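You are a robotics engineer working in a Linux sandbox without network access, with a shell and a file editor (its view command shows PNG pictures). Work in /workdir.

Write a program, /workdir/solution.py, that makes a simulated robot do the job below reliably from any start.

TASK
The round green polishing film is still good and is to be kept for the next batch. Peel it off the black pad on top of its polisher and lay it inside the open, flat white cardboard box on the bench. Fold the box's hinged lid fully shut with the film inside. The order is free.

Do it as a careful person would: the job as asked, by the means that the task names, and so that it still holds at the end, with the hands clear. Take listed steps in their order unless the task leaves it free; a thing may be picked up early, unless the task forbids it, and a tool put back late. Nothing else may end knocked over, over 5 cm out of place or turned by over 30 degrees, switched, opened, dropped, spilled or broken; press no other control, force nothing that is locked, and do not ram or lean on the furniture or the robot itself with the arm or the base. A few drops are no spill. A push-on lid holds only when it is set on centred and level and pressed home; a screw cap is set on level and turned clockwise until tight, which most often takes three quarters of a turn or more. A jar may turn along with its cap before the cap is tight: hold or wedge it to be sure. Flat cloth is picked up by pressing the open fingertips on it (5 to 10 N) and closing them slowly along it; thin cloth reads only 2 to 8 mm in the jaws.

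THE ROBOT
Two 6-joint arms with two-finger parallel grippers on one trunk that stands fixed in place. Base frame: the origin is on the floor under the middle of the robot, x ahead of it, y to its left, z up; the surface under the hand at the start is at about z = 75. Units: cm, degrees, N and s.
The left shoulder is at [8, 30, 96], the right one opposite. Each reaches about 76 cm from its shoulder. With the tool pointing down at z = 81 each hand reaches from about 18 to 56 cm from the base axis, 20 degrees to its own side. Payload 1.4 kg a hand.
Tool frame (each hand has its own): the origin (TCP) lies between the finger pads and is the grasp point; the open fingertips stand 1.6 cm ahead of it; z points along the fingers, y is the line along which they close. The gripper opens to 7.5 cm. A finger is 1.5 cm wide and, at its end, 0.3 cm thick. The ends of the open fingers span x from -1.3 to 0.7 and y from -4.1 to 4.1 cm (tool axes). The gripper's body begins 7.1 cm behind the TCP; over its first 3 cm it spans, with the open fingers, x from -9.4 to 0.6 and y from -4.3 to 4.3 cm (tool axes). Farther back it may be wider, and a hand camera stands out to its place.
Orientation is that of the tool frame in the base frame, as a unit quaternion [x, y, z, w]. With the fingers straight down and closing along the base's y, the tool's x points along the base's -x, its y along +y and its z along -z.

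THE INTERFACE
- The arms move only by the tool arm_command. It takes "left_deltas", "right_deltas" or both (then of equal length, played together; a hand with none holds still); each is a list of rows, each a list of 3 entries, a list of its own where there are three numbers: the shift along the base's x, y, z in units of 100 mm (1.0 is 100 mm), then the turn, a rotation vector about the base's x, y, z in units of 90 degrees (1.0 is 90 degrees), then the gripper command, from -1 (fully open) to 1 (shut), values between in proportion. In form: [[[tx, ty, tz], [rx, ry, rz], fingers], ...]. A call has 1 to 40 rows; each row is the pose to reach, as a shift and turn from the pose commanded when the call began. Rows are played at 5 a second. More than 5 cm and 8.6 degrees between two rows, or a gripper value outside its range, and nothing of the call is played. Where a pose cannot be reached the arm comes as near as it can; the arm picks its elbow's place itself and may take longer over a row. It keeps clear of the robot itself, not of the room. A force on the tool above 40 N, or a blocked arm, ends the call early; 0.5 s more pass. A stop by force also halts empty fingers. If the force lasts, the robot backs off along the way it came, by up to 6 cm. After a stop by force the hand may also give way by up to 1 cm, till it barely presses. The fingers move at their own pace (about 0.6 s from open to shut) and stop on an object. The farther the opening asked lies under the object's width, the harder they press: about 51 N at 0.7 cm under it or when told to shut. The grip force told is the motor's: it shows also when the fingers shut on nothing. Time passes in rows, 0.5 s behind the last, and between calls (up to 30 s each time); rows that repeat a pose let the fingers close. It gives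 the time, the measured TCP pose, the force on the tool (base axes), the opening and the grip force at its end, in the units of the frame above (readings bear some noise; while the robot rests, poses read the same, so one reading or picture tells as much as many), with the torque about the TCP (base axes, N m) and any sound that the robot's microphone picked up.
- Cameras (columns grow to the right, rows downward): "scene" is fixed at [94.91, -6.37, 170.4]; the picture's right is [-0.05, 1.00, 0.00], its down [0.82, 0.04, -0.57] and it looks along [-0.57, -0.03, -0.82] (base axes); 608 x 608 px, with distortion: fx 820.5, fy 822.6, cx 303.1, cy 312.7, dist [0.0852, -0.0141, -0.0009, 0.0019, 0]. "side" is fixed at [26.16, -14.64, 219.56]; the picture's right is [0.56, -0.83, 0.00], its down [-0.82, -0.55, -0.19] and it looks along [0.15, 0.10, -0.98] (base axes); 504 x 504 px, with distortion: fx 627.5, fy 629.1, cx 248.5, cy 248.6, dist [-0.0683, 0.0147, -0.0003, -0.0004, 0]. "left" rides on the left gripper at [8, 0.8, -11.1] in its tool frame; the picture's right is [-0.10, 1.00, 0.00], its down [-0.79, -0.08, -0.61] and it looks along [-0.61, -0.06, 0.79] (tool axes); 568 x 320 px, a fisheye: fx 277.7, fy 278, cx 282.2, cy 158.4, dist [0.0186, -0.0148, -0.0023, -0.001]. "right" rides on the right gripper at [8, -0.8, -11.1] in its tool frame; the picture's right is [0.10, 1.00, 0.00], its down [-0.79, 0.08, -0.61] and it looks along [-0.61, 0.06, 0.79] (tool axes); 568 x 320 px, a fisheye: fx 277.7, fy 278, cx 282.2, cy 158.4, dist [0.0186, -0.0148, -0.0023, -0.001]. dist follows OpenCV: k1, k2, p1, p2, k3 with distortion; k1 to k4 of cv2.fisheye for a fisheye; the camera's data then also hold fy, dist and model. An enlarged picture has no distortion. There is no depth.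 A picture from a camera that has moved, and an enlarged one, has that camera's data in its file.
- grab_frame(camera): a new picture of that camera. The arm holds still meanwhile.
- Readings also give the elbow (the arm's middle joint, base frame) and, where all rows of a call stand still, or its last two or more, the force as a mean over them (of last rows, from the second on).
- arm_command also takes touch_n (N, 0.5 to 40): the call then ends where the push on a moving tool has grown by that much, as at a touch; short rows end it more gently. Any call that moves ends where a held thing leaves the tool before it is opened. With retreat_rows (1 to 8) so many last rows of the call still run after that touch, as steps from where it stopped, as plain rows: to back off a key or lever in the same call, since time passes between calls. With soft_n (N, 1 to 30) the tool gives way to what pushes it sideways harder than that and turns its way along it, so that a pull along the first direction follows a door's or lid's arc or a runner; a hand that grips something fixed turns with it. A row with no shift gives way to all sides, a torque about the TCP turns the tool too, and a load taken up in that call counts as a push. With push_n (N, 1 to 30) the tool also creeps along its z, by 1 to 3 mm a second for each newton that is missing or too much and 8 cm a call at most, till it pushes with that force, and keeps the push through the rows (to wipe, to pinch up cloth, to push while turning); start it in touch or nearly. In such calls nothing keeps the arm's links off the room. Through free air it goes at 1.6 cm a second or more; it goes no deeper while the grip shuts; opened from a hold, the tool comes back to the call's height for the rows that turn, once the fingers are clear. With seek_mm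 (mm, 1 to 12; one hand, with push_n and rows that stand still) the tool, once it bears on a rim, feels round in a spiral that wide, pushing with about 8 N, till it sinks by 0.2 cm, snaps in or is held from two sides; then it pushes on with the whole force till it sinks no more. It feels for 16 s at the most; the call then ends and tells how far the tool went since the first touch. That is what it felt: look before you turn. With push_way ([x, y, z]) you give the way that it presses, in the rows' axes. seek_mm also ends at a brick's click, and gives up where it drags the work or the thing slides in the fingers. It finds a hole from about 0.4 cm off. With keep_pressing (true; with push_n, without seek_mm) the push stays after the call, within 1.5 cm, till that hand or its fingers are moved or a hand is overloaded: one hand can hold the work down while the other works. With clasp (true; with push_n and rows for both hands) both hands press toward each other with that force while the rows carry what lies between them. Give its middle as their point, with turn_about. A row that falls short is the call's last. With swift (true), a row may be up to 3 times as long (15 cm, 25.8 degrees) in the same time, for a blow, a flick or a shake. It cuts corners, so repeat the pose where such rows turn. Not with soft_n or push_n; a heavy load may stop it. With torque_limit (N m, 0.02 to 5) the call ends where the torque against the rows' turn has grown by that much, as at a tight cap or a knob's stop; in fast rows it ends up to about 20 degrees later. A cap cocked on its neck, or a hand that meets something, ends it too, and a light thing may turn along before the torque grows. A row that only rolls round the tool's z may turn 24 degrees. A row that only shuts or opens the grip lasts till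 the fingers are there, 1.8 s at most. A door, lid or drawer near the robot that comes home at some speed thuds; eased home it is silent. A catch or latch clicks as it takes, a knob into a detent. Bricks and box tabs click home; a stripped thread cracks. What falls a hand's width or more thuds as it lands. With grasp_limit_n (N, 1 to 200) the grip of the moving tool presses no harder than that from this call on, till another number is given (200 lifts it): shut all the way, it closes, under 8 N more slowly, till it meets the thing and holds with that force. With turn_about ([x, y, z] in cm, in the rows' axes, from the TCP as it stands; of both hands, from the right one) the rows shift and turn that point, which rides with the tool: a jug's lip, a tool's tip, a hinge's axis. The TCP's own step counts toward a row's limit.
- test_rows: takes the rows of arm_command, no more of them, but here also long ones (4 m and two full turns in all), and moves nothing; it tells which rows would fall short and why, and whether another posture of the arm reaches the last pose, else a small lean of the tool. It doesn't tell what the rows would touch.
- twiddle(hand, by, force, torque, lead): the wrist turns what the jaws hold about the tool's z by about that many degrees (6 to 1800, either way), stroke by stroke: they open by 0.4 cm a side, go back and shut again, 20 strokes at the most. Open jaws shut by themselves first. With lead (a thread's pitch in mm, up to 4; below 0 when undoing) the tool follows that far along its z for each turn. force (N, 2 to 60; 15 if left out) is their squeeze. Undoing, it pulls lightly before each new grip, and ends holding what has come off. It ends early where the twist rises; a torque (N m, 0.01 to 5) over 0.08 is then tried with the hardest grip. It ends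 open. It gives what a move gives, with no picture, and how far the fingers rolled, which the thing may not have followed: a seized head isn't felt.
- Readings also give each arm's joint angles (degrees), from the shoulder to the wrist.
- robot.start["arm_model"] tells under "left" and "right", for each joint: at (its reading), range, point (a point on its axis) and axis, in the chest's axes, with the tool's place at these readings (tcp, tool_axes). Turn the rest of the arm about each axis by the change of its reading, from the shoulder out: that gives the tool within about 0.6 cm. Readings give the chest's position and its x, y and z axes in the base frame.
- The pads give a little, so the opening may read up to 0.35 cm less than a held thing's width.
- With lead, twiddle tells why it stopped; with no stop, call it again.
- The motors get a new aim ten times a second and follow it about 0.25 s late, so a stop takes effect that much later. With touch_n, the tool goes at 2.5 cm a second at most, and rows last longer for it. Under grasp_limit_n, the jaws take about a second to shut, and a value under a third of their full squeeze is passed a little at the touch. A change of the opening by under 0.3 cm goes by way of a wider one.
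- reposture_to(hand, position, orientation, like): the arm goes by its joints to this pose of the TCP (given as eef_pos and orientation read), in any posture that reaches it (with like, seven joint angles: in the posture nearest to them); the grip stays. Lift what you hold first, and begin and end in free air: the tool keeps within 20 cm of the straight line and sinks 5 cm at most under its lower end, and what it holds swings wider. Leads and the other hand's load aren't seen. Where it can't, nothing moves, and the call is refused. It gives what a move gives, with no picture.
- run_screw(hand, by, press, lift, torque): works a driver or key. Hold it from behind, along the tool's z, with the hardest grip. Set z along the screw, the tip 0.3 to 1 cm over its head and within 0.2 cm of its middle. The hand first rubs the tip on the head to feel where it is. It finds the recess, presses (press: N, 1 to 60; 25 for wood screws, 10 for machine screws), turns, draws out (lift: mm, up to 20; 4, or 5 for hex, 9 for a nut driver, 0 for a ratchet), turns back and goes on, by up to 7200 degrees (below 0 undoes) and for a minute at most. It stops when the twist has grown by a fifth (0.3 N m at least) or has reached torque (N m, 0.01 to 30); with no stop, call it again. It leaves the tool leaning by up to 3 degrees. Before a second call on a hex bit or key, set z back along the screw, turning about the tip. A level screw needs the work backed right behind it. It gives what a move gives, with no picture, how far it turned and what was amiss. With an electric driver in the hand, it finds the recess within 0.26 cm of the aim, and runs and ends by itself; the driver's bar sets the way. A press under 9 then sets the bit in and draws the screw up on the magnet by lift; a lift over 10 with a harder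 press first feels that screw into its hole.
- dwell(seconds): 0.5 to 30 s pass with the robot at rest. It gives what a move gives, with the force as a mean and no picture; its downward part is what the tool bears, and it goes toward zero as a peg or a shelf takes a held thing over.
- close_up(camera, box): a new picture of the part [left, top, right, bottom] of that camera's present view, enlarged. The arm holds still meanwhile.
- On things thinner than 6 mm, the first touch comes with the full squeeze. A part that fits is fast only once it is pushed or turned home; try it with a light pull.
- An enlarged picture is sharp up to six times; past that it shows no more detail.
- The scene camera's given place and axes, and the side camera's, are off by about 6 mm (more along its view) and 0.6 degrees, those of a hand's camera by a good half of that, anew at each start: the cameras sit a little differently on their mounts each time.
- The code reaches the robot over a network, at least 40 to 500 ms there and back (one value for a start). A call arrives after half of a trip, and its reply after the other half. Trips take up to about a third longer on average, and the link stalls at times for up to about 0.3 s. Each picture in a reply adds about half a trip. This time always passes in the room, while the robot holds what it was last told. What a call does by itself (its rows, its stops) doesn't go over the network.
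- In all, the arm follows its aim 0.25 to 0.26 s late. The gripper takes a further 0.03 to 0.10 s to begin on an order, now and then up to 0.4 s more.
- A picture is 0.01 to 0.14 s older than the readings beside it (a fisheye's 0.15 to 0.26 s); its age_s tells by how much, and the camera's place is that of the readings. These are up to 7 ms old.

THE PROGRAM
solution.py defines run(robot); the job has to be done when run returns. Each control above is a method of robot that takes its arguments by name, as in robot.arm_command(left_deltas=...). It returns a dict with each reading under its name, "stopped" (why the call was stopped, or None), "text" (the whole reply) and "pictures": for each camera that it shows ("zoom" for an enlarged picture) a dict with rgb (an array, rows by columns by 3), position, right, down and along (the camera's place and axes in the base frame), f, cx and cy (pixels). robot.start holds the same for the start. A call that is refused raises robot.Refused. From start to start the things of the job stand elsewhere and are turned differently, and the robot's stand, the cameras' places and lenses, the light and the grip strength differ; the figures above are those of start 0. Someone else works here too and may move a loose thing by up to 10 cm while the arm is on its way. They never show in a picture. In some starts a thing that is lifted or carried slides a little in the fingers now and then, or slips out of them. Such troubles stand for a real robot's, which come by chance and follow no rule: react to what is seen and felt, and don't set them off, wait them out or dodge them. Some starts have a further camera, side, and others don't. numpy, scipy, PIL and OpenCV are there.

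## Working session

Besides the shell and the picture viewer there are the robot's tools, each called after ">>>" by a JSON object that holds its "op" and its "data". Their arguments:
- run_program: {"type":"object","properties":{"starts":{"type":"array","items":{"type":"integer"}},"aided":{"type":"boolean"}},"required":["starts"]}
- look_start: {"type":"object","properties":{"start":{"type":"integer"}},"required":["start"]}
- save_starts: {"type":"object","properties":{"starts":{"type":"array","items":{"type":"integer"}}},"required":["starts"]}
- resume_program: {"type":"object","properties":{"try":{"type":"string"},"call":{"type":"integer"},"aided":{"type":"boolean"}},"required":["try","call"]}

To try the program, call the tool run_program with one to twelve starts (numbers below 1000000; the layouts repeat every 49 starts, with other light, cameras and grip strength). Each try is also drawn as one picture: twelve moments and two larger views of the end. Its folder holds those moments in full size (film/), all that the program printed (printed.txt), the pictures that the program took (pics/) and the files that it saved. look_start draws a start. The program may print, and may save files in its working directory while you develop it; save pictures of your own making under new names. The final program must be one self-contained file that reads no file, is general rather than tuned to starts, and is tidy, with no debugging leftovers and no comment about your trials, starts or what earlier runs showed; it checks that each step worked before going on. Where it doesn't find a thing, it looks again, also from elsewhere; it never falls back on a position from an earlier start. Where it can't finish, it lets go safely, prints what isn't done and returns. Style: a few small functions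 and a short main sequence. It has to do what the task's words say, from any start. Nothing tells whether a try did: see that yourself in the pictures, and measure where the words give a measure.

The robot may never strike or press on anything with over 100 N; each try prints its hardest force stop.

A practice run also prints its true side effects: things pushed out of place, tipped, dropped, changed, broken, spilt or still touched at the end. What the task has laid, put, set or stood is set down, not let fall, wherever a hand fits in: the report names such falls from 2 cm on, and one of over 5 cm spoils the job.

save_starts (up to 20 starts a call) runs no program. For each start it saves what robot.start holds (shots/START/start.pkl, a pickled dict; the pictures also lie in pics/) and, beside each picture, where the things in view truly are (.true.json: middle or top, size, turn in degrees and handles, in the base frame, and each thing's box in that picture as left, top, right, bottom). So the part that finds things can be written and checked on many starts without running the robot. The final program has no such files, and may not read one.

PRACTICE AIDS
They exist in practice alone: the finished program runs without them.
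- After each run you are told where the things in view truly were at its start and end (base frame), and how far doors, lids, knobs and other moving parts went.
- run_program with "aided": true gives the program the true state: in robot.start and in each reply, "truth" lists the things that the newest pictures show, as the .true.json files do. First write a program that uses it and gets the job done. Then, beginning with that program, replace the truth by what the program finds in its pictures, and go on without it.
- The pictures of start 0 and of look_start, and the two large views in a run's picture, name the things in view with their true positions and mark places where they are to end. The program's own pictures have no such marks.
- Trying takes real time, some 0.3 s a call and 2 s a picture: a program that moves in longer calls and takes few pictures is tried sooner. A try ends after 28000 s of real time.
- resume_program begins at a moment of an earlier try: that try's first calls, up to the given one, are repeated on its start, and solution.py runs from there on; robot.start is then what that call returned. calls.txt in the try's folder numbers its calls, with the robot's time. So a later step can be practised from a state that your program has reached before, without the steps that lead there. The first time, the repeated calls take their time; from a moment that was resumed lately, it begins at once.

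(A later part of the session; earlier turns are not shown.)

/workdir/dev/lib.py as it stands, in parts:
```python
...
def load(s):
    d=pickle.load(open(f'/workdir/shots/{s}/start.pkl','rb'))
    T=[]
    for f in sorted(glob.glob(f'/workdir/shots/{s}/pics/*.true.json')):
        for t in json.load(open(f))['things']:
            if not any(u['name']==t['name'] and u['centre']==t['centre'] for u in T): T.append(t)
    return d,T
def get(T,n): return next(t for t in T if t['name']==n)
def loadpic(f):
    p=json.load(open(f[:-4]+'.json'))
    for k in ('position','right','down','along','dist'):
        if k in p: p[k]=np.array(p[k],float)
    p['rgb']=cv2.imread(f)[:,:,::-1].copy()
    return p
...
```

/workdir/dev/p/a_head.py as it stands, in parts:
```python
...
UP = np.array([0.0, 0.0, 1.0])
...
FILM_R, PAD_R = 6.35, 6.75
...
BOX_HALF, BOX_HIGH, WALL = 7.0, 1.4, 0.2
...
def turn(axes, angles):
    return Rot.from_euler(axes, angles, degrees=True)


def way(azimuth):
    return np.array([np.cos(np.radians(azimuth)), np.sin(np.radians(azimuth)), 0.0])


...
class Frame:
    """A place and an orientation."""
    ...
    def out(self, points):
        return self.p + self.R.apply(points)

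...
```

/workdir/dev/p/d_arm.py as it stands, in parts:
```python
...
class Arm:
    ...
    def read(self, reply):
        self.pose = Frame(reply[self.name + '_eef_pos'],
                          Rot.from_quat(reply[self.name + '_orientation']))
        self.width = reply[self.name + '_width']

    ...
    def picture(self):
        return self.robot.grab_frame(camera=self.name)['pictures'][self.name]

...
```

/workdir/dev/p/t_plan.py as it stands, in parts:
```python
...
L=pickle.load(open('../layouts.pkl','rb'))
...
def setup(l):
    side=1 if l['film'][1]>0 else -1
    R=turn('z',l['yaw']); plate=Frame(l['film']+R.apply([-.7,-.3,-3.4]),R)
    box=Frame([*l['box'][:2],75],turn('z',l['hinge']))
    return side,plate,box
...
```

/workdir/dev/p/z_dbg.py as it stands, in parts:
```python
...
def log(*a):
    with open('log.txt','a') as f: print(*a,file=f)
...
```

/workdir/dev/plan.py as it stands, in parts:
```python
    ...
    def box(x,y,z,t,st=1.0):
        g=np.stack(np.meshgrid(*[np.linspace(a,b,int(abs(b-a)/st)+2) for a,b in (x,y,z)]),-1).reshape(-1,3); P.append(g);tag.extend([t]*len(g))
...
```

View /workdir/dev/m.png

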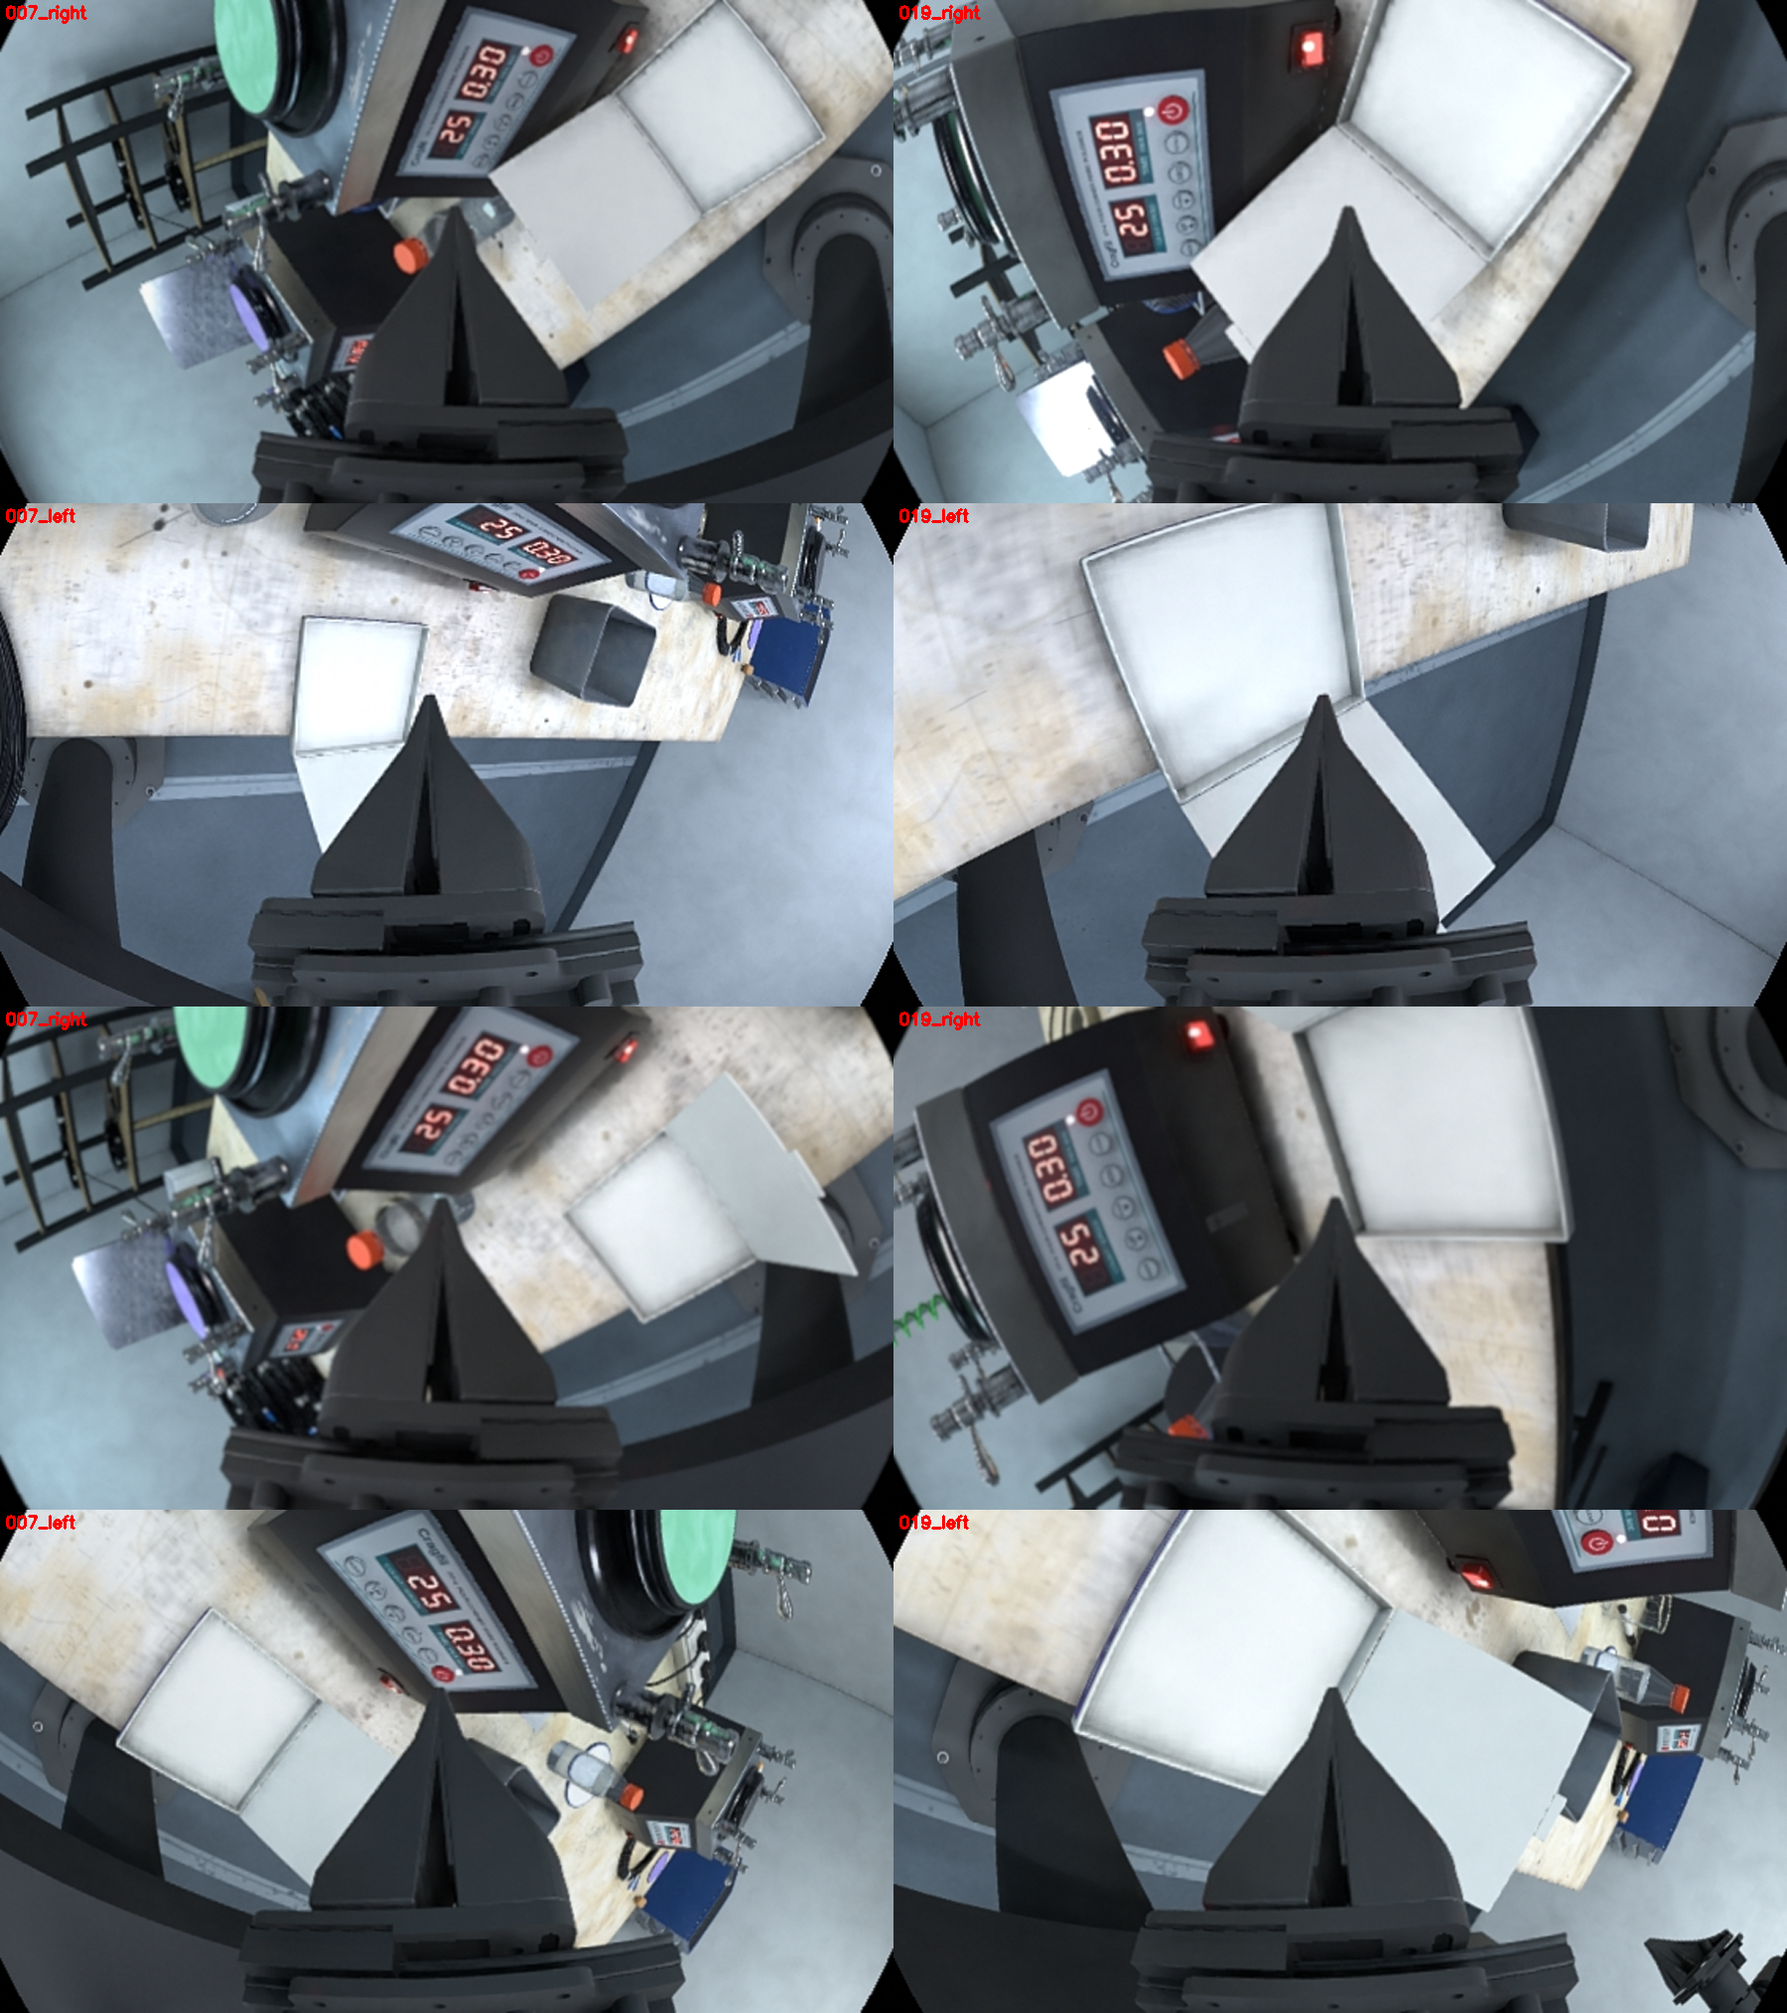

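```bash
cd /workdir/dev/p; cat > b_see.py <<'E'


# ---------------------------------------------------------------- seeing

class View:
    """A picture that can be sampled at points of the room; what is not seen reads NaN."""

    def __init__(self, picture):
        self.picture, self.eye = picture, np.array(picture['position'], float)
        self.fisheye = picture.get('model') == 'fisheye'
        rgb = picture['rgb'].astype(np.float32)
        if self.fisheye:
            fingers = np.array([[0, -36], [-150, 165], [150, 165]]) + [picture['cx'], picture['cy']]
            rgb[cv2.fillConvexPoly(np.zeros(rgb.shape[:2]), fingers.astype(np.int32), 1) > 0] = np.nan
        self.grey = rgb.mean(axis=2)
        self.green = rgb[..., 1] - (rgb[..., 0] + rgb[..., 2]) / 2

    def pixels(self, points):
        pic = self.picture
        seen = (points - self.eye) @ np.array([pic['right'], pic['down'], pic['along']]).T
        off = np.hypot(seen[..., 0], seen[..., 1]) + 1e-9
        angle, k = np.arctan2(off, seen[..., 2]), pic['dist']
        if self.fisheye:
            radius = angle * np.polyval([k[3], k[2], k[1], k[0], 1], angle**2)
        else:
            radius = np.tan(angle) * np.polyval([k[1], k[0], 1], np.tan(angle)**2)
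        radius[angle > (1.1 if self.fisheye else 0.7)] = 100
        return seen[..., :2] * (radius / off)[..., None] * [pic['f'], pic['fy']] + [pic['cx'], pic['cy']]

    def sample(self, image, points):
        u, v = np.moveaxis(self.pixels(points), -1, 0)
        return ndimage.map_coordinates(image, [v, u], order=1, cval=np.nan)


def grid(frame, half, step):
    """Points of a square in the frame's plane, indexed [x, y]."""
    ticks = np.arange(-half, half + step / 2, step)
    flat = np.array(np.meshgrid(ticks, ticks, [0.0], indexing='ij')).reshape(3, -1).T
    return frame.out(flat).reshape(len(ticks), len(ticks), 3)


def find_disc(view, middle, span, heights):
    """Where a level green disc of the film's size stands out most, and by how much."""
    radii = np.linalg.norm(grid(Frame([0, 0, 0], turn('z', 0)), 8, 0.5), axis=2)
    disc, ring = (radii < FILM_R) * 1.0, ((radii > FILM_R) & (radii < 8)) * 1.0
    found = []
    for z in heights:
        points = grid(Frame([middle[0], middle[1], z], turn('z', 0)), span, 0.5)
        green = view.sample(view.green, points)
        inside, around = (
            cv2.filter2D(np.nan_to_num(green), -1, area)
            / np.maximum(cv2.filter2D(np.isfinite(green) * 1.0, -1, area), 0.6 * area.sum())
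            for area in (disc, ring))
        score = inside - np.maximum(around, 0)
        best = np.unravel_index(score.argmax(), score.shape)
        found.append((score[best], Frame(points[best], turn('z', 0))))
    return max(found, key=lambda item: item[0])


def find_squares(view, middle, span, half, yaws, slack):
    """Level squares near `middle` whose sides lie on straight edges, the clearest first."""
    step, found = 0.2, []
    side, rim = int(round(half / step)), int(round(half / step)) + 5
    for yaw in yaws:
        points = grid(Frame(middle, turn('z', yaw)), span + rim * step, step)
        top, score = np.log(view.sample(view.grey, points) + 30), 0
        for axis in (0, 1):
            slope = np.tanh(np.nan_to_num(np.gradient(top, axis=axis)) / 0.03)
            lines = np.abs(ndimage.uniform_filter1d(slope, int(1.8 * side), axis=1 - axis))
            lines = np.sqrt(ndimage.maximum_filter1d(lines, int(2 * slack / step) + 1, axis=axis))
            lines = ndimage.uniform_filter1d(lines, 5, axis=axis)
            score = score + np.roll(lines, side, axis) + np.roll(lines, -side, axis)
        score, points = score[rim:-rim, rim:-rim], points[rim:-rim, rim:-rim]
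        best = np.unravel_index(score.argmax(), score.shape)
        found.append((score[best], Frame(points[best], turn('z', yaw))))
    return [frame for _, frame in sorted(found, key=lambda item: -item[0])]


def snap(view, image, frame, outline, reach, ridge):
    """Where, across each point of an outline, the image steps down or shows a thin bright line."""
    points, normals, tangents = outline
    across, along = np.arange(-reach - 0.2, reach + 0.21, 0.04), np.linspace(-0.5, 0.5, 7)
    patch = (points[:, None, None] + across[:, None, None] * normals[:, None, None]
             + along[:, None] * tangents[:, None, None])
    profile = view.sample(image, frame.out(patch.reshape(-1, 3)).reshape(patch.shape)).mean(axis=2)
    inner, middle, outer = profile[:, :-10], profile[:, 5:-5], profile[:, 10:]
    if ridge:
        strength = np.sqrt(np.maximum(middle - inner, 0) * np.maximum(middle - outer, 0))
    else:
        strength = inner - outer
    strength = np.nan_to_num(strength)
    shifts = across[5:-5][strength.argmax(axis=1)]
    return frame.out(points + shifts[:, None] * normals), strength.max(axis=1)


def fit_outline(view, image, frame, outline, reaches, ridge, faint):
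    """Shift and turn a frame until its outline lies on the image; also gives the share that does."""
    start, x = frame, np.zeros(6)

    def placed(x):
        return Frame(start.p + x[:3], Rot.from_rotvec(x[3:], degrees=True) * start.R)

    def misses(x):
        pose = placed(x)
        planes = np.cross(pose.out(outline[0]) - view.eye, pose.R.apply(outline[2]))
        planes /= np.linalg.norm(planes, axis=1)[:, None]
        return (planes * (hits - view.eye)).sum(axis=1)

    for reach in reaches:
        hits, strength = snap(view, image, placed(x), outline, reach, ridge)
        clear = strength > faint
        x = least_squares(lambda x: np.r_[misses(x) * clear, x / [60, 60, 60, 100, 100, 200] * reach],
                          x, loss='cauchy', f_scale=reach / 6).x
    return placed(x), np.mean(clear & (np.abs(misses(x)) < 0.08))


def fit_film(view, frame):
    normals = np.array([way(azimuth) for azimuth in range(0, 360, 6)])
    outline = FILM_R * normals, normals, np.cross(UP, normals) * 0.5
    return fit_outline(view, view.green, frame, outline, (2.5, 1.5, 0.8, 0.4), False, 4)


def fit_box(view, frame, reaches=(1.0, 0.7, 0.5, 0.3)):
    normals = np.repeat([way(azimuth) for azimuth in range(0, 360, 90)], 10, axis=0)
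    tangents = np.cross(UP, normals)
    points = ((BOX_HALF - WALL / 2) * normals + BOX_HIGH * UP
              + np.tile(np.linspace(-5.8, 5.8, 10), 4)[:, None] * tangents)
    return fit_outline(view, view.grey, frame, (points, normals, tangents), reaches, True, 3)
E
cat > t_scene.py <<'E'
from t_plan import *
exec(open('b_see.py').read())
from lib import load
np.set_printoptions(precision=2,suppress=True,linewidth=200)
for i,l in enumerate(L):
    d,T=load(i); t0=time.time(); v=View(d['pictures']['scene'])
    s,f=find_disc(v,[60,0],60,np.arange(80,120,2)); g,sup=fit_film(v,f)
    sq=find_squares(v,g.p-3.4*UP,1.6,11.9,np.arange(-45,45,1.5),0.5)[0]
    R=turn('z',l['yaw'])
    print(i,round(s),f.p-l['film'],g.p-l['film'],round(sup,2),g.R.as_rotvec(degrees=True)[:2].round(1),'| plate',round((sq.yaw-l['yaw']+45)%90-45,1),R.inv().apply(sq.p-g.p)[:2].round(1),round(time.time()-t0,1))
E
python3 t_scene.py
```

```text
0 54 [0.2 0.4 0.1] [0.07 0.45 0.12] 0.73 [ 0.9 -0.1] | plate 0.0 [-0.2  0.2] 1.3
1 41 [1.7 1.9 2.1] [ 0.38  1.97 -0.04] 1.0 [0.8 0.2] | plate 0.0 [-0.  -0.4] 1.3
2 40 [0.2 0.4 0.1] [-0.04 -0.59 -0.5 ] 1.0 [-0.2  0. ] | plate -1.5 [-0.6 -0.6] 1.2
3 54 [ 0.2 -0.1  2.1] [-0.45  0.7   0.56] 1.0 [0.3 0.1] | plate -1.5 [-0.2 -1. ] 1.2
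4 44 [-1.3 -1.1  2.1] [-0.18 -0.47  0.32] 1.0 [-0.4 -0.4] | plate -1.5 [-1.6 -1. ] 1.3
5 43 [-0.3 -0.1  0.1] [-0.55 -0.78 -0.91] 1.0 [-0.  -0.2] | plate -1.5 [-0.4  0.8] 1.3
6 54 [1.2 1.4 2.1] [0.91 0.96 0.61] 0.67 [-0.3 -0.5] | plate -1.5 [0.  0.4] 1.4
7 43 [-1.8 -1.6  2.1] [-1.61  0.54 -0.43] 1.0 [-0.1  0.5] | plate -1.5 [-0.8 -1.4] 1.3
8 47 [1.7 0.4 2.1] [1.09 0.21 0.62] 0.68 [-0.7 -1. ] | plate -1.5 [0.4 0.4] 1.2
9 37 [-1.3  0.4  2.1] [-0.21 -1.8  -0.24] 1.0 [-1.1 -0.3] | plate -1.5 [-0.8  1.6] 1.3
10 47 [-0.3  0.3  0.1] [-0.17  0.28  0.43] 1.0 [0.3 0.4] | plate -1.5 [-1.  -1.2] 1.2
11 53 [ 0.2 -0.1  0.1] [-0.09 -0.06 -0.65] 1.0 [-0.4  0.1] | plate -1.5 [-0.2 -1. ] 1.2
12 41 [-0.3  1.4  2.1] [-0.42 -0.56  0.56] 1.0 [-0.4 -0.3] | plate 0.0 [-0.4 -1. ] 1.3
13 52 [-0.3 -1.1  0.1] [-0.29 -1.07 -0.02] 1.0 [-0.1  0.2] | plate 0.0 [-0.   0.2] 1.3
14 52 [0.7 1.4 0.1] [ 0.49  0.79 -0.51] 1.0 [ 0.4 -0.3] | plate -1.5 [-0.4  1. ] 1.2
15 58 [-0.3  0.4  0.1] [-0.51  0.46 -0.06] 0.8 [-0.1  0.1] | plate 0.0 [-0.2  0.4] 1.2
16 49 [ 0.1  0.9 -1.9] [ 0.64  0.66 -0.28] 0.7 [ 0.8 -1.5] | plate 0.0 [-0.8 -1.2] 1.4
17 47 [ 1.7 -0.6  2.1] [ 0.97 -1.17  0.43] 1.0 [-0.9 -0.3] | plate -1.5 [-0. -0.] 1.3
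18 39 [-0.3 -0.1  0.1] [-0.32 -1.69 -1.21] 1.0 [-0.8  0.1] | plate -1.5 [-0.4 -0.2] 1.4
19 44 [-0.6  0.4  0.1] [-0.53  0.25 -0.05] 1.0 [-0.   0.2] | plate -1.5 [-1.4 -1. ] 1.2
20 45 [-0.8 -0.1  0.1] [-0.63 -0.15 -0.02] 1.0 [-0.2  0.2] | plate 0.0 [-1.4 -1. ] 1.2
21 50 [-0.3  0.4  0.1] [-0.25  0.62  0.21] 1.0 [-0.  -0.2] | plate -1.5 [0.2 0.6] 1.2
22 48 [1.  2.1 2.1] [-0.82 -0.2   0.69] 1.0 [-0.2  0.8] | plate -0.0 [-0.  -0.8] 1.3
23 28 [-0.8  0.4  0.1] [-0.71 -0.31 -0.46] 0.97 [-0.4  0. ] | plate -1.5 [-0.8 -0.4] 1.7
24 50 [ 0.1 -0.1  0.1] [ 0.31 -0.14  0.42] 1.0 [ 0.5 -0.2] | plate -1.5 [0.  0.8] 1.4
25 44 [ 0.7 -0.6  0.1] [ 0.42 -0.21 -0.37] 1.0 [-0.4  0.2] | plate -1.5 [-1.6  0.2] 1.3
26 35 [ 1.7 -0.6 -1.9] [ 1.79 -0.71 -2.32] 1.0 [-0.1 -0.4] | plate 0.0 [-0.4  0.6] 1.4
27 51 [-0.3 -0.6  0.1] [-0.2  -0.51  0.14] 1.0 [-0.2  0.3] | plate -1.5 [-0.  -1.2] 1.2
28 36 [ 0.2 -0.6  0.1] [ 1.15  4.52 -5.37] 0.97 [-1.  -0.3] | plate -1.5 [-0.6 -0.6] 1.5
29 27 [1.2 2.4 4.1] [ 1.01 -0.46  0.85] 0.97 [-1.   0.3] | plate 0.0 [-1.2 -0.6] 1.5
30 53 [-0.3 -0.1  0.1] [-0.09  0.09  0.44] 0.78 [-0.3 -0.1] | plate 0.0 [-0.2  0.2] 1.4
31 42 [ 0.7 -2.1  4.1] [ 0.91 -0.78  2.15] 1.0 [ 0.1 -0. ] | plate -1.5 [-0.8 -1. ] 1.3
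32 44 [ 0.7 -3.6  4.1] [ 0.27 -1.75  1.27] 1.0 [-0.4  0.2] | plate 0.0 [-1.  -1.4] 1.4
33 44 [ 0.7 -1.6  0.1] [ 0.58 -1.33 -0.19] 1.0 [-0.7 -0.7] | plate -1.5 [-0.6 -0.8] 1.2
34 39 [ 1.2 -0.6  0.1] [ 0.98 -0.77  0.01] 1.0 [-0.7 -0.1] | plate 0.0 [-0.8  1.6] 1.2
35 38 [-0.8 -0.6  0.1] [-0.86 -1.21 -0.57] 1.0 [-0.5 -0.1] | plate 0.0 [-1.   1.6] 1.3
36 56 [-0.3  0.9  0.1] [-0.34  0.88  0.02] 1.0 [ 0.5 -0.2] | plate 0.0 [-0.2  0.2] 1.3
37 41 [-3.3 -1.1  2.1] [-1.24  1.31 -0.61] 1.0 [0.3 0.2] | plate -1.5 [-1.4 -1.6] 1.3
38 26 [ 0.2 -0.1 -1.9] [ 0.14 -3.21 -5.3 ] 0.88 [ 0.4 -1. ] | plate 0.0 [-0.6 -0. ] 1.6
39 48 [0.7 0.9 2.1] [-0.09  0.32  0.1 ] 0.75 [-0.4 -0.9] | plate -1.5 [0.  0.2] 1.2
40 30 [-2.3 -2.1 -3.9] [-1.3  -2.33 -3.85] 0.7 [ 1.  -0.8] | plate -1.5 [-0.4  0. ] 1.4
41 51 [ 1.2 -1.1  2.1] [0.38 0.02 0.66] 1.0 [0.6 0.6] | plate -1.5 [-0.4  1. ] 1.2
42 25 [ 0.7 -0.1 -1.9] [ 0.47 -0.18 -1.86] 1.0 [ 0.2 -1. ] | plate -1.5 [-1.6  1.2] 1.3
43 51 [0.7 0.4 2.1] [-0.11 -0.3   0.06] 0.75 [-0.5 -0.7] | plate -1.5 [0.  0.4] 1.2
44 49 [-0.8  1.9  2.1] [0.01 0.44 0.36] 1.0 [-0.1 -0.2] | plate -1.5 [-1.2  1.6] 1.5
45 51 [-0.8  0.9 -1.9] [-0.81  0.34 -1.09] 1.0 [-0.6 -0.1] | plate 0.0 [-0.2 -1.2] 1.4
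46 45 [-0.4 -3.7  2.1] [ 0.71  0.77 -0.51] 0.92 [0.2 0. ] | plate -1.5 [-0.4  0.2] 1.4
47 52 [-0.3 -1.1  0.1] [ 0.01 -0.75  0.95] 1.0 [-0.6  0.1] | plate 0.0 [-0.2 -0. ] 1.3
48 59 [ 0.2 -0.6  0.1] [-0.78  0.17 -1.1 ] 1.0 [-0.5  0.3] | plate 0.0 [-0.2  1.2] 1.4
```

```bash
cd /workdir/dev/p; cat > t_scene2.py <<'E'
from t_plan import *
exec(open('b_see.py').read())
from lib import load
np.set_printoptions(precision=2,suppress=True,linewidth=200)
E={}
for i,l in enumerate(L):
    d,T=load(i); v=View(d['pictures']['scene']); g0=v.green.copy()
    for k in (0,0.3,0.6,3):
        v.green=g0+k*v.grey
        g,sup=fit_film(v,Frame(l['film']+[.5,.5,1],turn('z',0)))
        E.setdefault(k,[]).append(np.linalg.norm(g.p-v.eye)-np.linalg.norm(l['film']-v.eye))
for k in E: e=np.array(E[k]); print(k,e.mean().round(2),e.std().round(2),e.min().round(1),e.max().round(1))
E
python3 t_scene2.py
cat > t_box.py <<'E'
from t_plan import *
exec(open('b_see.py').read())
from lib import loadpic
import glob
np.set_printoptions(precision=2,suppress=True,linewidth=200)
def draw(v,box,col):
    im=v.im
    c=np.array([[1,1],[1,-1],[-1,-1],[-1,1],[1,1]])*6.9
    P=np.vstack([np.linspace([*c[i],1.4],[*c[i+1],1.4],8) for i in range(4)])
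    for u in v.pixels(box.out(P)): cv2.circle(im,tuple((u*16).astype(int).tolist()),16,col,-1,shift=4)
if __name__=='__main__':
  ims=[]
  for s in (0,13,16,19,23,29,34,7):
    l=L[s]; side,plate,box=setup(l)
    f=sorted(x for x in glob.glob(f'/workdir/runs/013_start{s}/pics/*.png') if '000_' not in x and 'zoom' not in x)
    for k in (0,2):
        v=View(loadpic(f[k])); v.im=v.picture['rgb'][...,::-1].copy(); t0=time.time()
        sq=find_squares(v,plate.out([-28,0,0])*[1,1,0]+76.4*UP,20,6.9,np.arange(0,90,3),0.6)
        b=Frame(sq[0].p-1.4*UP,sq[0].R); g,sup=fit_box(v,b)
        yawe=lambda b:round((b.yaw-box.yaw+45)%90-45,1)
        print(s,k,'coarse',b.p-box.p,yawe(b),'fine',g.p-box.p,yawe(g),'tilt',np.degrees(np.cross(UP,g.R.apply(UP))[:2]).round(1),sup,round(time.time()-t0,1))
        draw(v,b,(255,0,0));draw(v,g,(0,0,255)); ims.append(v.im)
    v=View(loadpic(f[1])); v.green+=.3*v.grey; g,sup=fit_film(v,Frame(l['film'],turn('z',0)))
    print('   film',g.p-l['film'],np.degrees(np.cross(UP,g.R.apply(UP))[:2]).round(1),round(sup,2))
  cv2.imwrite('../m.png',np.vstack([np.hstack(ims[i:i+4]) for i in range(0,len(ims),4)]))
E
python3 t_box.py
```

```text
0 0.5 1.62 -2.1 8.6
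0.3 1.82 3.48 -1.2 15.0
0.6 3.22 5.1 -1.1 25.5
3 77.94 184.13 -1.8 697.3
0 0 coarse [-2.94 -2.24  0.  ] -1.3 fine [-2.37 -1.95 -1.99] -0.1 tilt [-4.9  6.4] 0.75 0.8
0 2 coarse [-1.33 -2.38  0.  ] -1.3 fine [-0.27 -1.42 -2.49] -0.3 tilt [-3.9  4.9] 0.725 0.7
   film [ 2.79 -6.86 -1.05] [ 2.2 12.9] 0.15
13 0 coarse [-0.76  1.2   0.  ] 3.5 fine [-0.59 -0.03 -2.07] 2.7 tilt [-2.7  3.2] 0.675 0.6
13 2 coarse [0.85 1.32 0.  ] 3.5 fine [ 0.93  0.58 -1.87] 3.3 tilt [-21.6   3.9] 0.3 0.9
   film [ 2.36  5.08 -0.86] [-0.8 26.9] 0.25
16 0 coarse [0.7 0.2 0. ] 3.2 fine [ 0.65 -0.69 -0.07] 2.3 tilt [-1.9 -1.7] 0.7 0.7
16 2 coarse [-0.68 -0.12  0.  ] 0.2 fine [-0.24 -0.33 -0.17] 2.0 tilt [-2.2 -0.6] 0.775 0.8
   film [ 4.27 -1.03 -2.84] [-2.2 -0.5] 0.77
19 0 coarse [ 0.9  -0.11  0.  ] -0.9 fine [-0.36 -0.73  0.61] 7.2 tilt [-4.3  7.9] 0.125 0.7
19 2 coarse [0.08 0.79 0.  ] -0.9 fine [0.42 0.87 0.33] -0.2 tilt [ 0.3 -1.8] 0.725 0.8
   film [ 17.22   5.45 -10.1 ] [-0.6 -0.7] 0.78
23 0 coarse [ 1.99 -0.83  0.  ] -0.8 fine [ 1.78 -0.75  1.28] -0.8 tilt [ 1.2 -4.7] 0.575 1.1
23 2 coarse [ 0.32 -2.31  0.  ] -0.8 fine [ 0.46 -1.62  2.16] -0.3 tilt [-1.2 -4.4] 0.725 0.7
   film [ 0.09 -4.52  2.39] [-7.5 19. ] 0.15
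29 0 coarse [-0.8  0.4  0. ] 0.0 fine [-0.17 -0.17  1.24] 0.1 tilt [ 0.3 -6. ] 0.525 0.8
29 2 coarse [-0.8 -0.6  0. ] 0.0 fine [-0.18 -0.75 -0.15] -1.2 tilt [-1.   1.6] 0.475 0.7
   film [ 6.59  4.94 -6.45] [0.9 1.5] 0.78
34 0 coarse [ 0.8 -1.4  0. ] 0.0 fine [ 1.16 -0.84 -0.31] -0.6 tilt [-3.3 -1. ] 0.875 1.1
34 2 coarse [-0.2 -0.   0. ] 0.0 fine [0.85 0.01 0.26] -1.0 tilt [-2.  -1.9] 0.775 0.8
   film [ 1.8  -0.29 -0.65] [-1.4 -0.4] 0.72
7 0 coarse [-0.7 -0.5  0. ] -1.6 fine [-0.3  -0.76  0.63] -2.8 tilt [-2.4  1. ] 0.85 0.7
7 2 coarse [-0.7  0.3  0. ] -1.6 fine [-0.23  0.98  1.43] -4.5 tilt [12.4  9.4] 0.45 0.8
   film [ 5.35 -5.36 -3.33] [-1.9 -0.5] 0.82
```

View /workdir/dev/m.png

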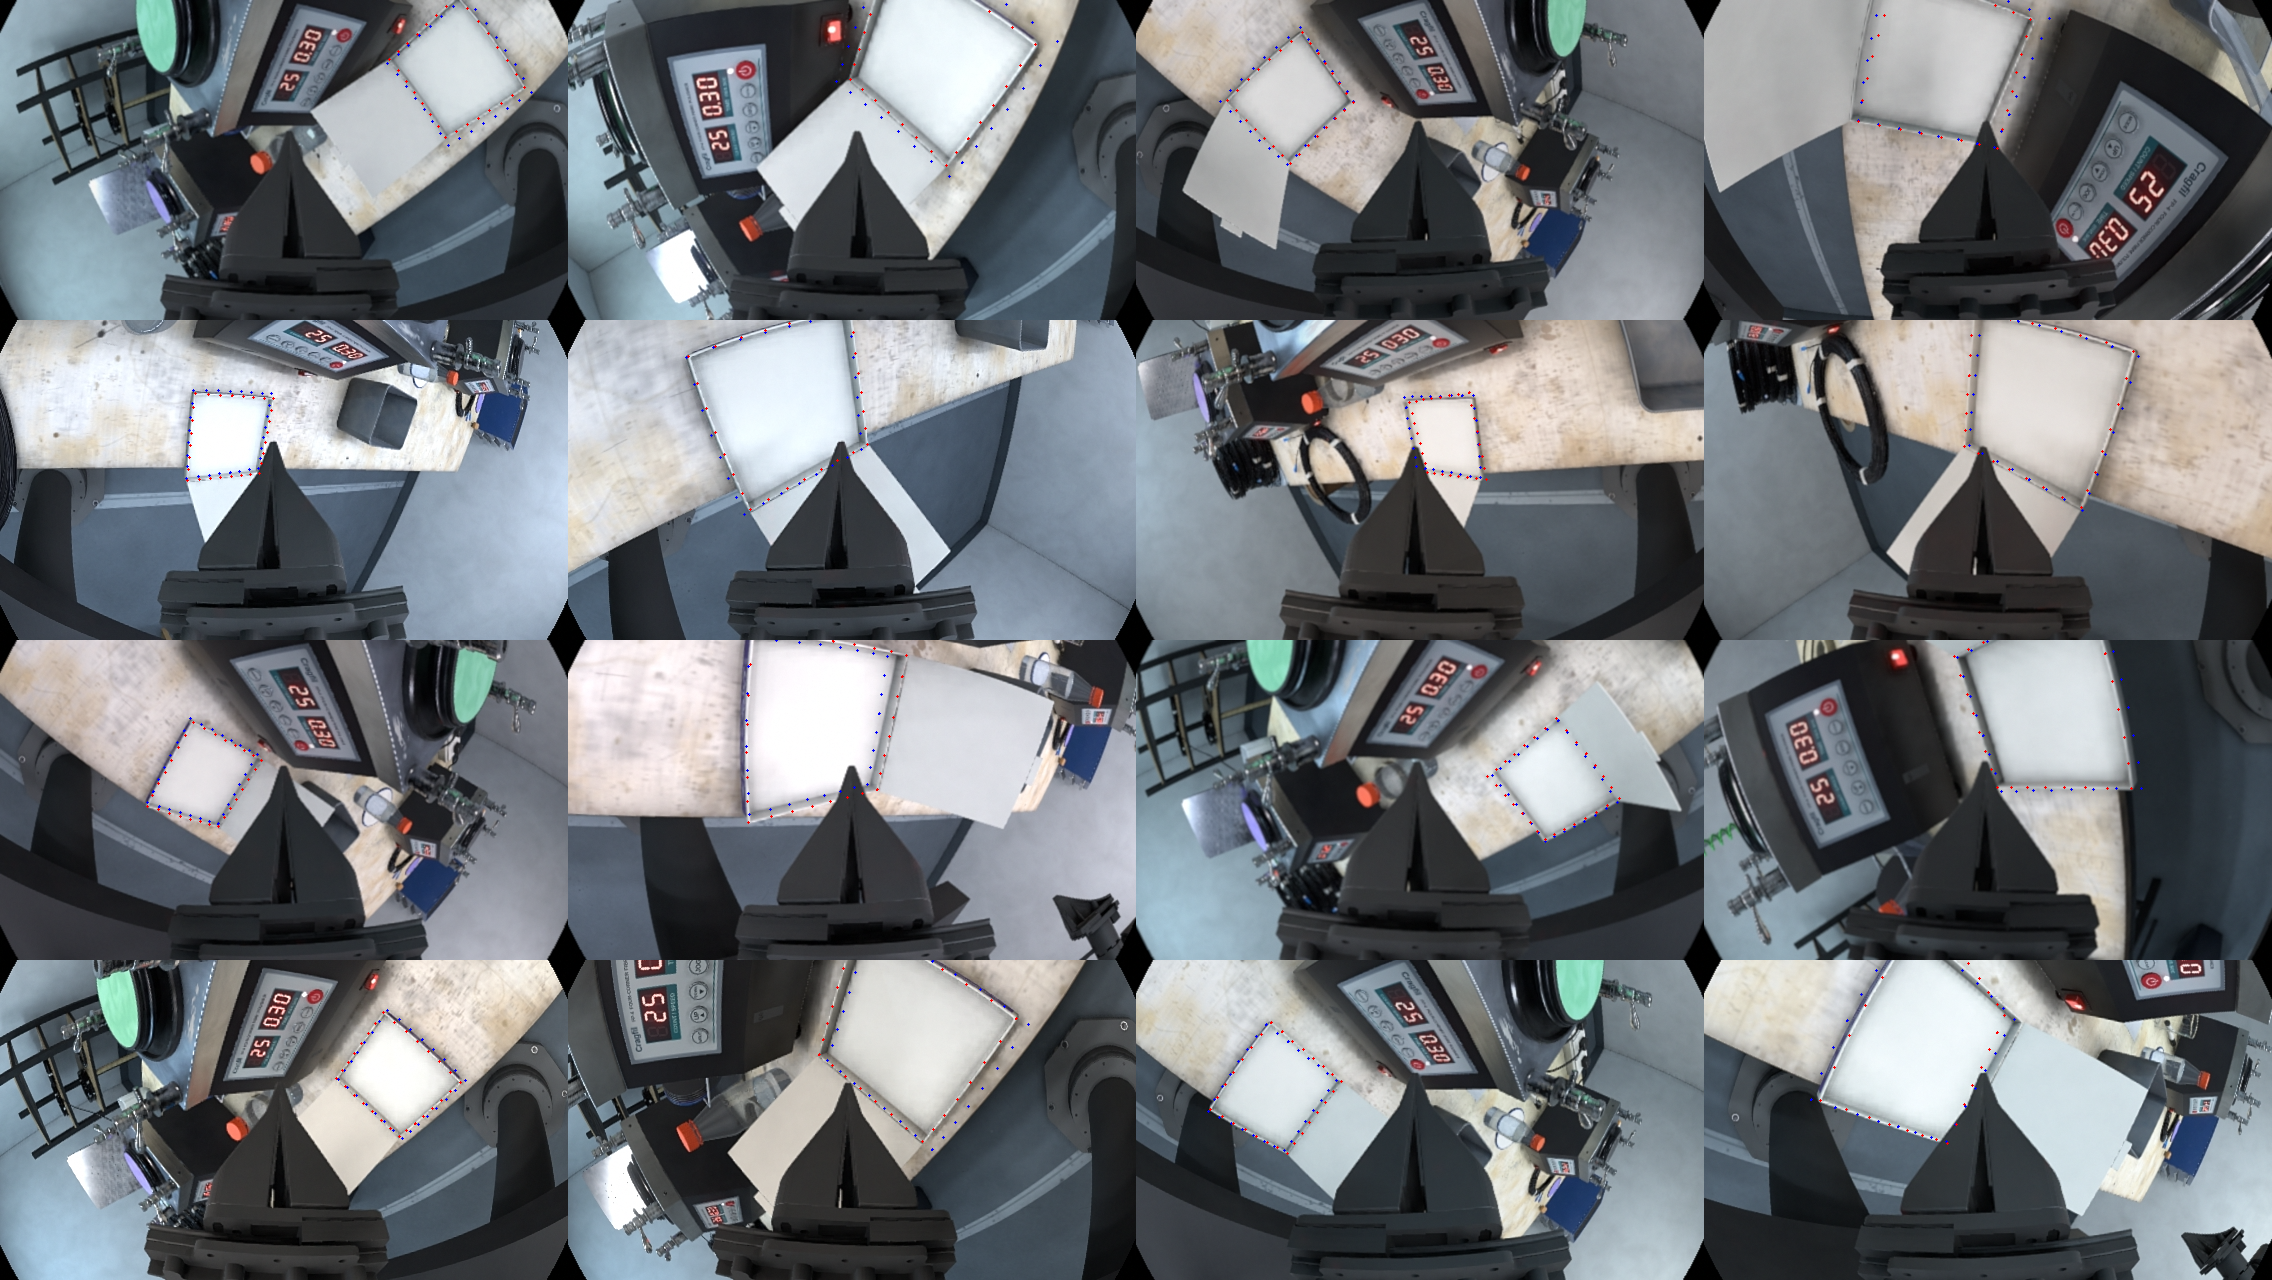

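```bash
cd /workdir/dev/p; python3 - <<'E'
s=open('b_see.py').read()
s=s[:s.index('def snap(')]
s+='''def edge_table(image, pixels, along, ridge):
    """How clearly the image steps down, or shows a thin bright line, across each outline point."""
    across = along[:, ::-1] * [-1, 1] / np.linalg.norm(along, axis=1)[:, None]
    patch = (pixels[:, None, None] + np.arange(-40, 40.1, 0.25)[:, None, None] * across[:, None, None]
             + np.linspace(-1, 1, 5)[:, None] * along[:, None, None])
    profile = ndimage.map_coordinates(image, [patch[..., 1], patch[..., 0]], order=1, cval=np.nan)
    profile = ndimage.gaussian_filter1d(profile.mean(axis=2), 2, axis=1)
    if ridge:
        drops = [np.maximum(profile - np.roll(profile, shift, axis=1), 0) for shift in (-10, 10)]
        strength = np.nan_to_num(np.sqrt(drops[0] * drops[1]))
    else:
        strength = np.nan_to_num(np.maximum(np.roll(profile, 4, 1) - np.roll(profile, -4, 1), 0))
    strength[:, :10] = strength[:, -10:] = 0
    return across, strength / (strength + 15)


def fit_outline(view, image, frame, points, tangents, doubt, ridge):
    """Shift and turn a frame, by about `doubt` cm, until its outline lies on the image's edges.

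    Also gives how clearly each point of the outline was seen, from 0 to 1.
    """
    random, x = np.random.default_rng(0), np.zeros(6)
    spread, index = np.array([1, 1, 1, 2.5, 2.5, 2.5]) * doubt, np.arange(len(points))

    def placed(x):
        return Frame(frame.p + x[:3], Rot.from_rotvec(x[3:], degrees=True) * frame.R)

    for widest in (1.0, 0.2):
        pixels = view.pixels(placed(x).out(points))
        along = view.pixels(placed(x).out(points + tangents)) - pixels
        across, table = edge_table(image, pixels, along, ridge)
        slopes = np.array([((view.pixels(placed(x + 0.01 * unit).out(points)) - pixels) * across).sum(1)
                           for unit in np.eye(6)]) * 100 * table.any(axis=1)
        crowd = np.zeros((1, 6))
        for blur in np.geomspace(widest * 20, 0.2, 12):
            stiffness = slopes @ slopes.T / (len(points) * blur**2) + np.diag(1 / spread**2)
            trials = random.multivariate_normal(np.zeros(6), np.linalg.inv(stiffness) / 3, 4000)
            crowd = np.vstack([crowd, crowd[random.integers(len(crowd), size=4000)] + trials])
            cells = np.clip(np.rint(4 * crowd @ slopes).astype(int) + 160, 0, 320)
            clear = ndimage.maximum_filter1d(table, 1 + 2 * int(blur), axis=1)[index, cells]
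            order = np.argsort(0.004 * (((x + crowd) / spread)**2).sum(1) - clear.mean(1))
            crowd = crowd[order[:100]]
        x = x + crowd[0]
    return placed(x), clear[order[0]]


def fit_film(view, frame, doubt):
    normals = np.array([way(azimuth) for azimuth in range(0, 360, 6)])
    return fit_outline(view, view.green + 0.2 * view.grey, frame, FILM_R * normals,
                       np.cross(UP, normals) * 0.3, doubt, False)


def fit_box(view, frame, doubt):
    normals = np.repeat([way(azimuth) for azimuth in range(0, 360, 90)], 12, axis=0)
    tangents = np.cross(UP, normals)
    points = ((BOX_HALF - WALL / 2) * normals + BOX_HIGH * UP
              + np.tile(np.linspace(-6, 6, 12), 4)[:, None] * tangents)
    return fit_outline(view, view.grey, frame, points, tangents * 0.5, doubt, True)
'''
s=s.replace("        radius[angle > (1.1 if self.fisheye else 0.7)] = 100\n","        radius = np.where(angle < (1.1 if self.fisheye else 0.7), radius, 2 * angle)\n")
open('b_see.py','w').write(s)
E
sed -i 's/fit_box(v,b)/fit_box(v,b,2)/; s/round(1),sup,/round(1),sup.reshape(4,-1).mean(1),/; s/ v.green+=.3\*v.grey;//; s/g,sup=fit_film(v,Frame(l\[.film.\],turn(.z.,0)))/sc,f0=find_disc(v,l["film"],15,np.arange(97,107.)); g,sup=fit_film(v,f0,2); sup=sup.mean()/; s/print(.   film.,/print("   film",round(sc),f0.p-l["film"],/' t_box.py; python3 t_box.py
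sed -i 's/v.green=g0+k\*v.grey/v.green=g0+(k-.2)*v.grey/; s/turn(.z.,0)))/turn("z",0)),2)/; s/(0,0.3,0.6,3)/(0,0.2,0.6)/' t_scene2.py; python3 t_scene2.py
```

```text
0 0 coarse [-2.94 -2.24  0.  ] -1.3 fine [-2.28 -1.86 -1.62] -0.2 tilt [-3.8 -0.1] [0.   0.54 0.4  0.52] 0.7
0 2 coarse [-1.33 -2.38  0.  ] -1.3 fine [-0.26 -1.43 -2.51] -0.5 tilt [-4.3  5. ] [0.34 0.72 0.27 0.51] 0.8
   film 43 [ 0.  -1.  -4.9] [ 0.38 -0.67 -5.34] [-2.3  5. ] 0.57
13 0 coarse [-0.76  1.2   0.  ] 3.5 fine [-0.68  0.29 -1.34] 3.3 tilt [ 0.5 -0.1] [0.16 0.   0.2  0.49] 0.9
13 2 coarse [0.85 1.32 0.  ] 3.5 fine [-0.37  0.8  -0.43] 3.8 tilt [ 4.4 -0.4] [0.16 0.04 0.43 0.53] 0.9
   film 47 [ 1.   0.5 -2.9] [ 0.86  0.48 -2.87] [-1.3  3.3] 0.56
16 0 coarse [0.7 0.2 0. ] 3.2 fine [1.9  1.28 0.32] 3.5 tilt [ 0.1 -2.1] [0.13 0.04 0.   0.32] 1.1
16 2 coarse [-0.68 -0.12  0.  ] 0.2 fine [-0.22 -0.33 -0.17] 2.1 tilt [-2.1 -1. ] [0.42 0.78 0.35 0.58] 0.7
   film 50 [-1.5  1.   1.1] [-0.32  0.7   0.29] [-2.  -0.2] 0.56
19 0 coarse [ 0.9  -0.11  0.  ] -0.9 fine [-1.48 -1.62  0.11] -2.3 tilt [ 1.8 -1.2] [0.02 0.03 0.15 0.17] 0.7
19 2 coarse [0.08 0.79 0.  ] -0.9 fine [0.43 0.86 0.32] -0.2 tilt [ 0.3 -2.1] [0.27 0.26 0.73 0.4 ] 0.7
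   film 37 [ 0.  -0.5  1.1] [ 0.39 -0.12  0.72] [-0.8 -0.5] 0.5
23 0 coarse [ 1.99 -0.83  0.  ] -0.8 fine [ 0.98  0.98 -0.2 ] -0.7 tilt [-1.6  4.3] [0.12 0.11 0.47 0.  ] 0.9
23 2 coarse [ 0.32 -2.31  0.  ] -0.8 fine [ 0.44 -1.62  2.13] -0.3 tilt [-0.8 -4.2] [0.33 0.73 0.3  0.56] 0.6
   film 43 [-0.5  1.   4.1] [-0.16  0.63  3.6 ] [ 0.4 -3.6] 0.52
29 0 coarse [-0.8  0.4  0. ] 0.0 fine [-0.39  0.15  0.34] 0.1 tilt [ 1.1 -0.9] [0.28 0.15 0.54 0.  ] 0.8
29 2 coarse [-0.8 -0.6  0. ] 0.0 fine [-0.35 -0.98  0.31] -0.8 tilt [0.3 2.6] [0.07 0.47 0.46 0.  ] 0.8
   film 47 [-0.5 -1.5  0.1] [ 0.36 -0.33 -0.94] [0.5 1.2] 0.54
34 0 coarse [ 0.8 -1.4  0. ] 0.0 fine [ 1.15 -0.7  -0.05] -0.5 tilt [-0.3 -0.9] [0.61 0.   0.63 0.22] 0.9
34 2 coarse [-0.2 -0.   0. ] 0.0 fine [ 0.88 -0.01  0.21] -1.1 tilt [-2.2 -1.9] [0.47 0.38 0.74 0.34] 0.7
   film 43 [ 1.  -1.   0.1] [ 0.9  -0.88  0.04] [-1.4 -0.6] 0.51
7 0 coarse [-0.7 -0.5  0. ] -1.6 fine [-0.2  -0.72  0.98] -2.4 tilt [-3.  -1.7] [0.36 0.55 0.78 0.  ] 0.7
7 2 coarse [-0.7  0.3  0. ] -1.6 fine [-0.54 -0.32  0.45] -1.8 tilt [-2.   1.5] [0.36 0.6  0.67 0.13] 0.7
   film 50 [-1.   1.   2.1] [-0.18 -0.22  1.22] [-1.9 -0.4] 0.63
0 -0.18 0.64 -1.9 1.3
0.2 -0.08 0.62 -1.9 1.3
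0.6 -0.1 0.61 -1.9 1.3
```

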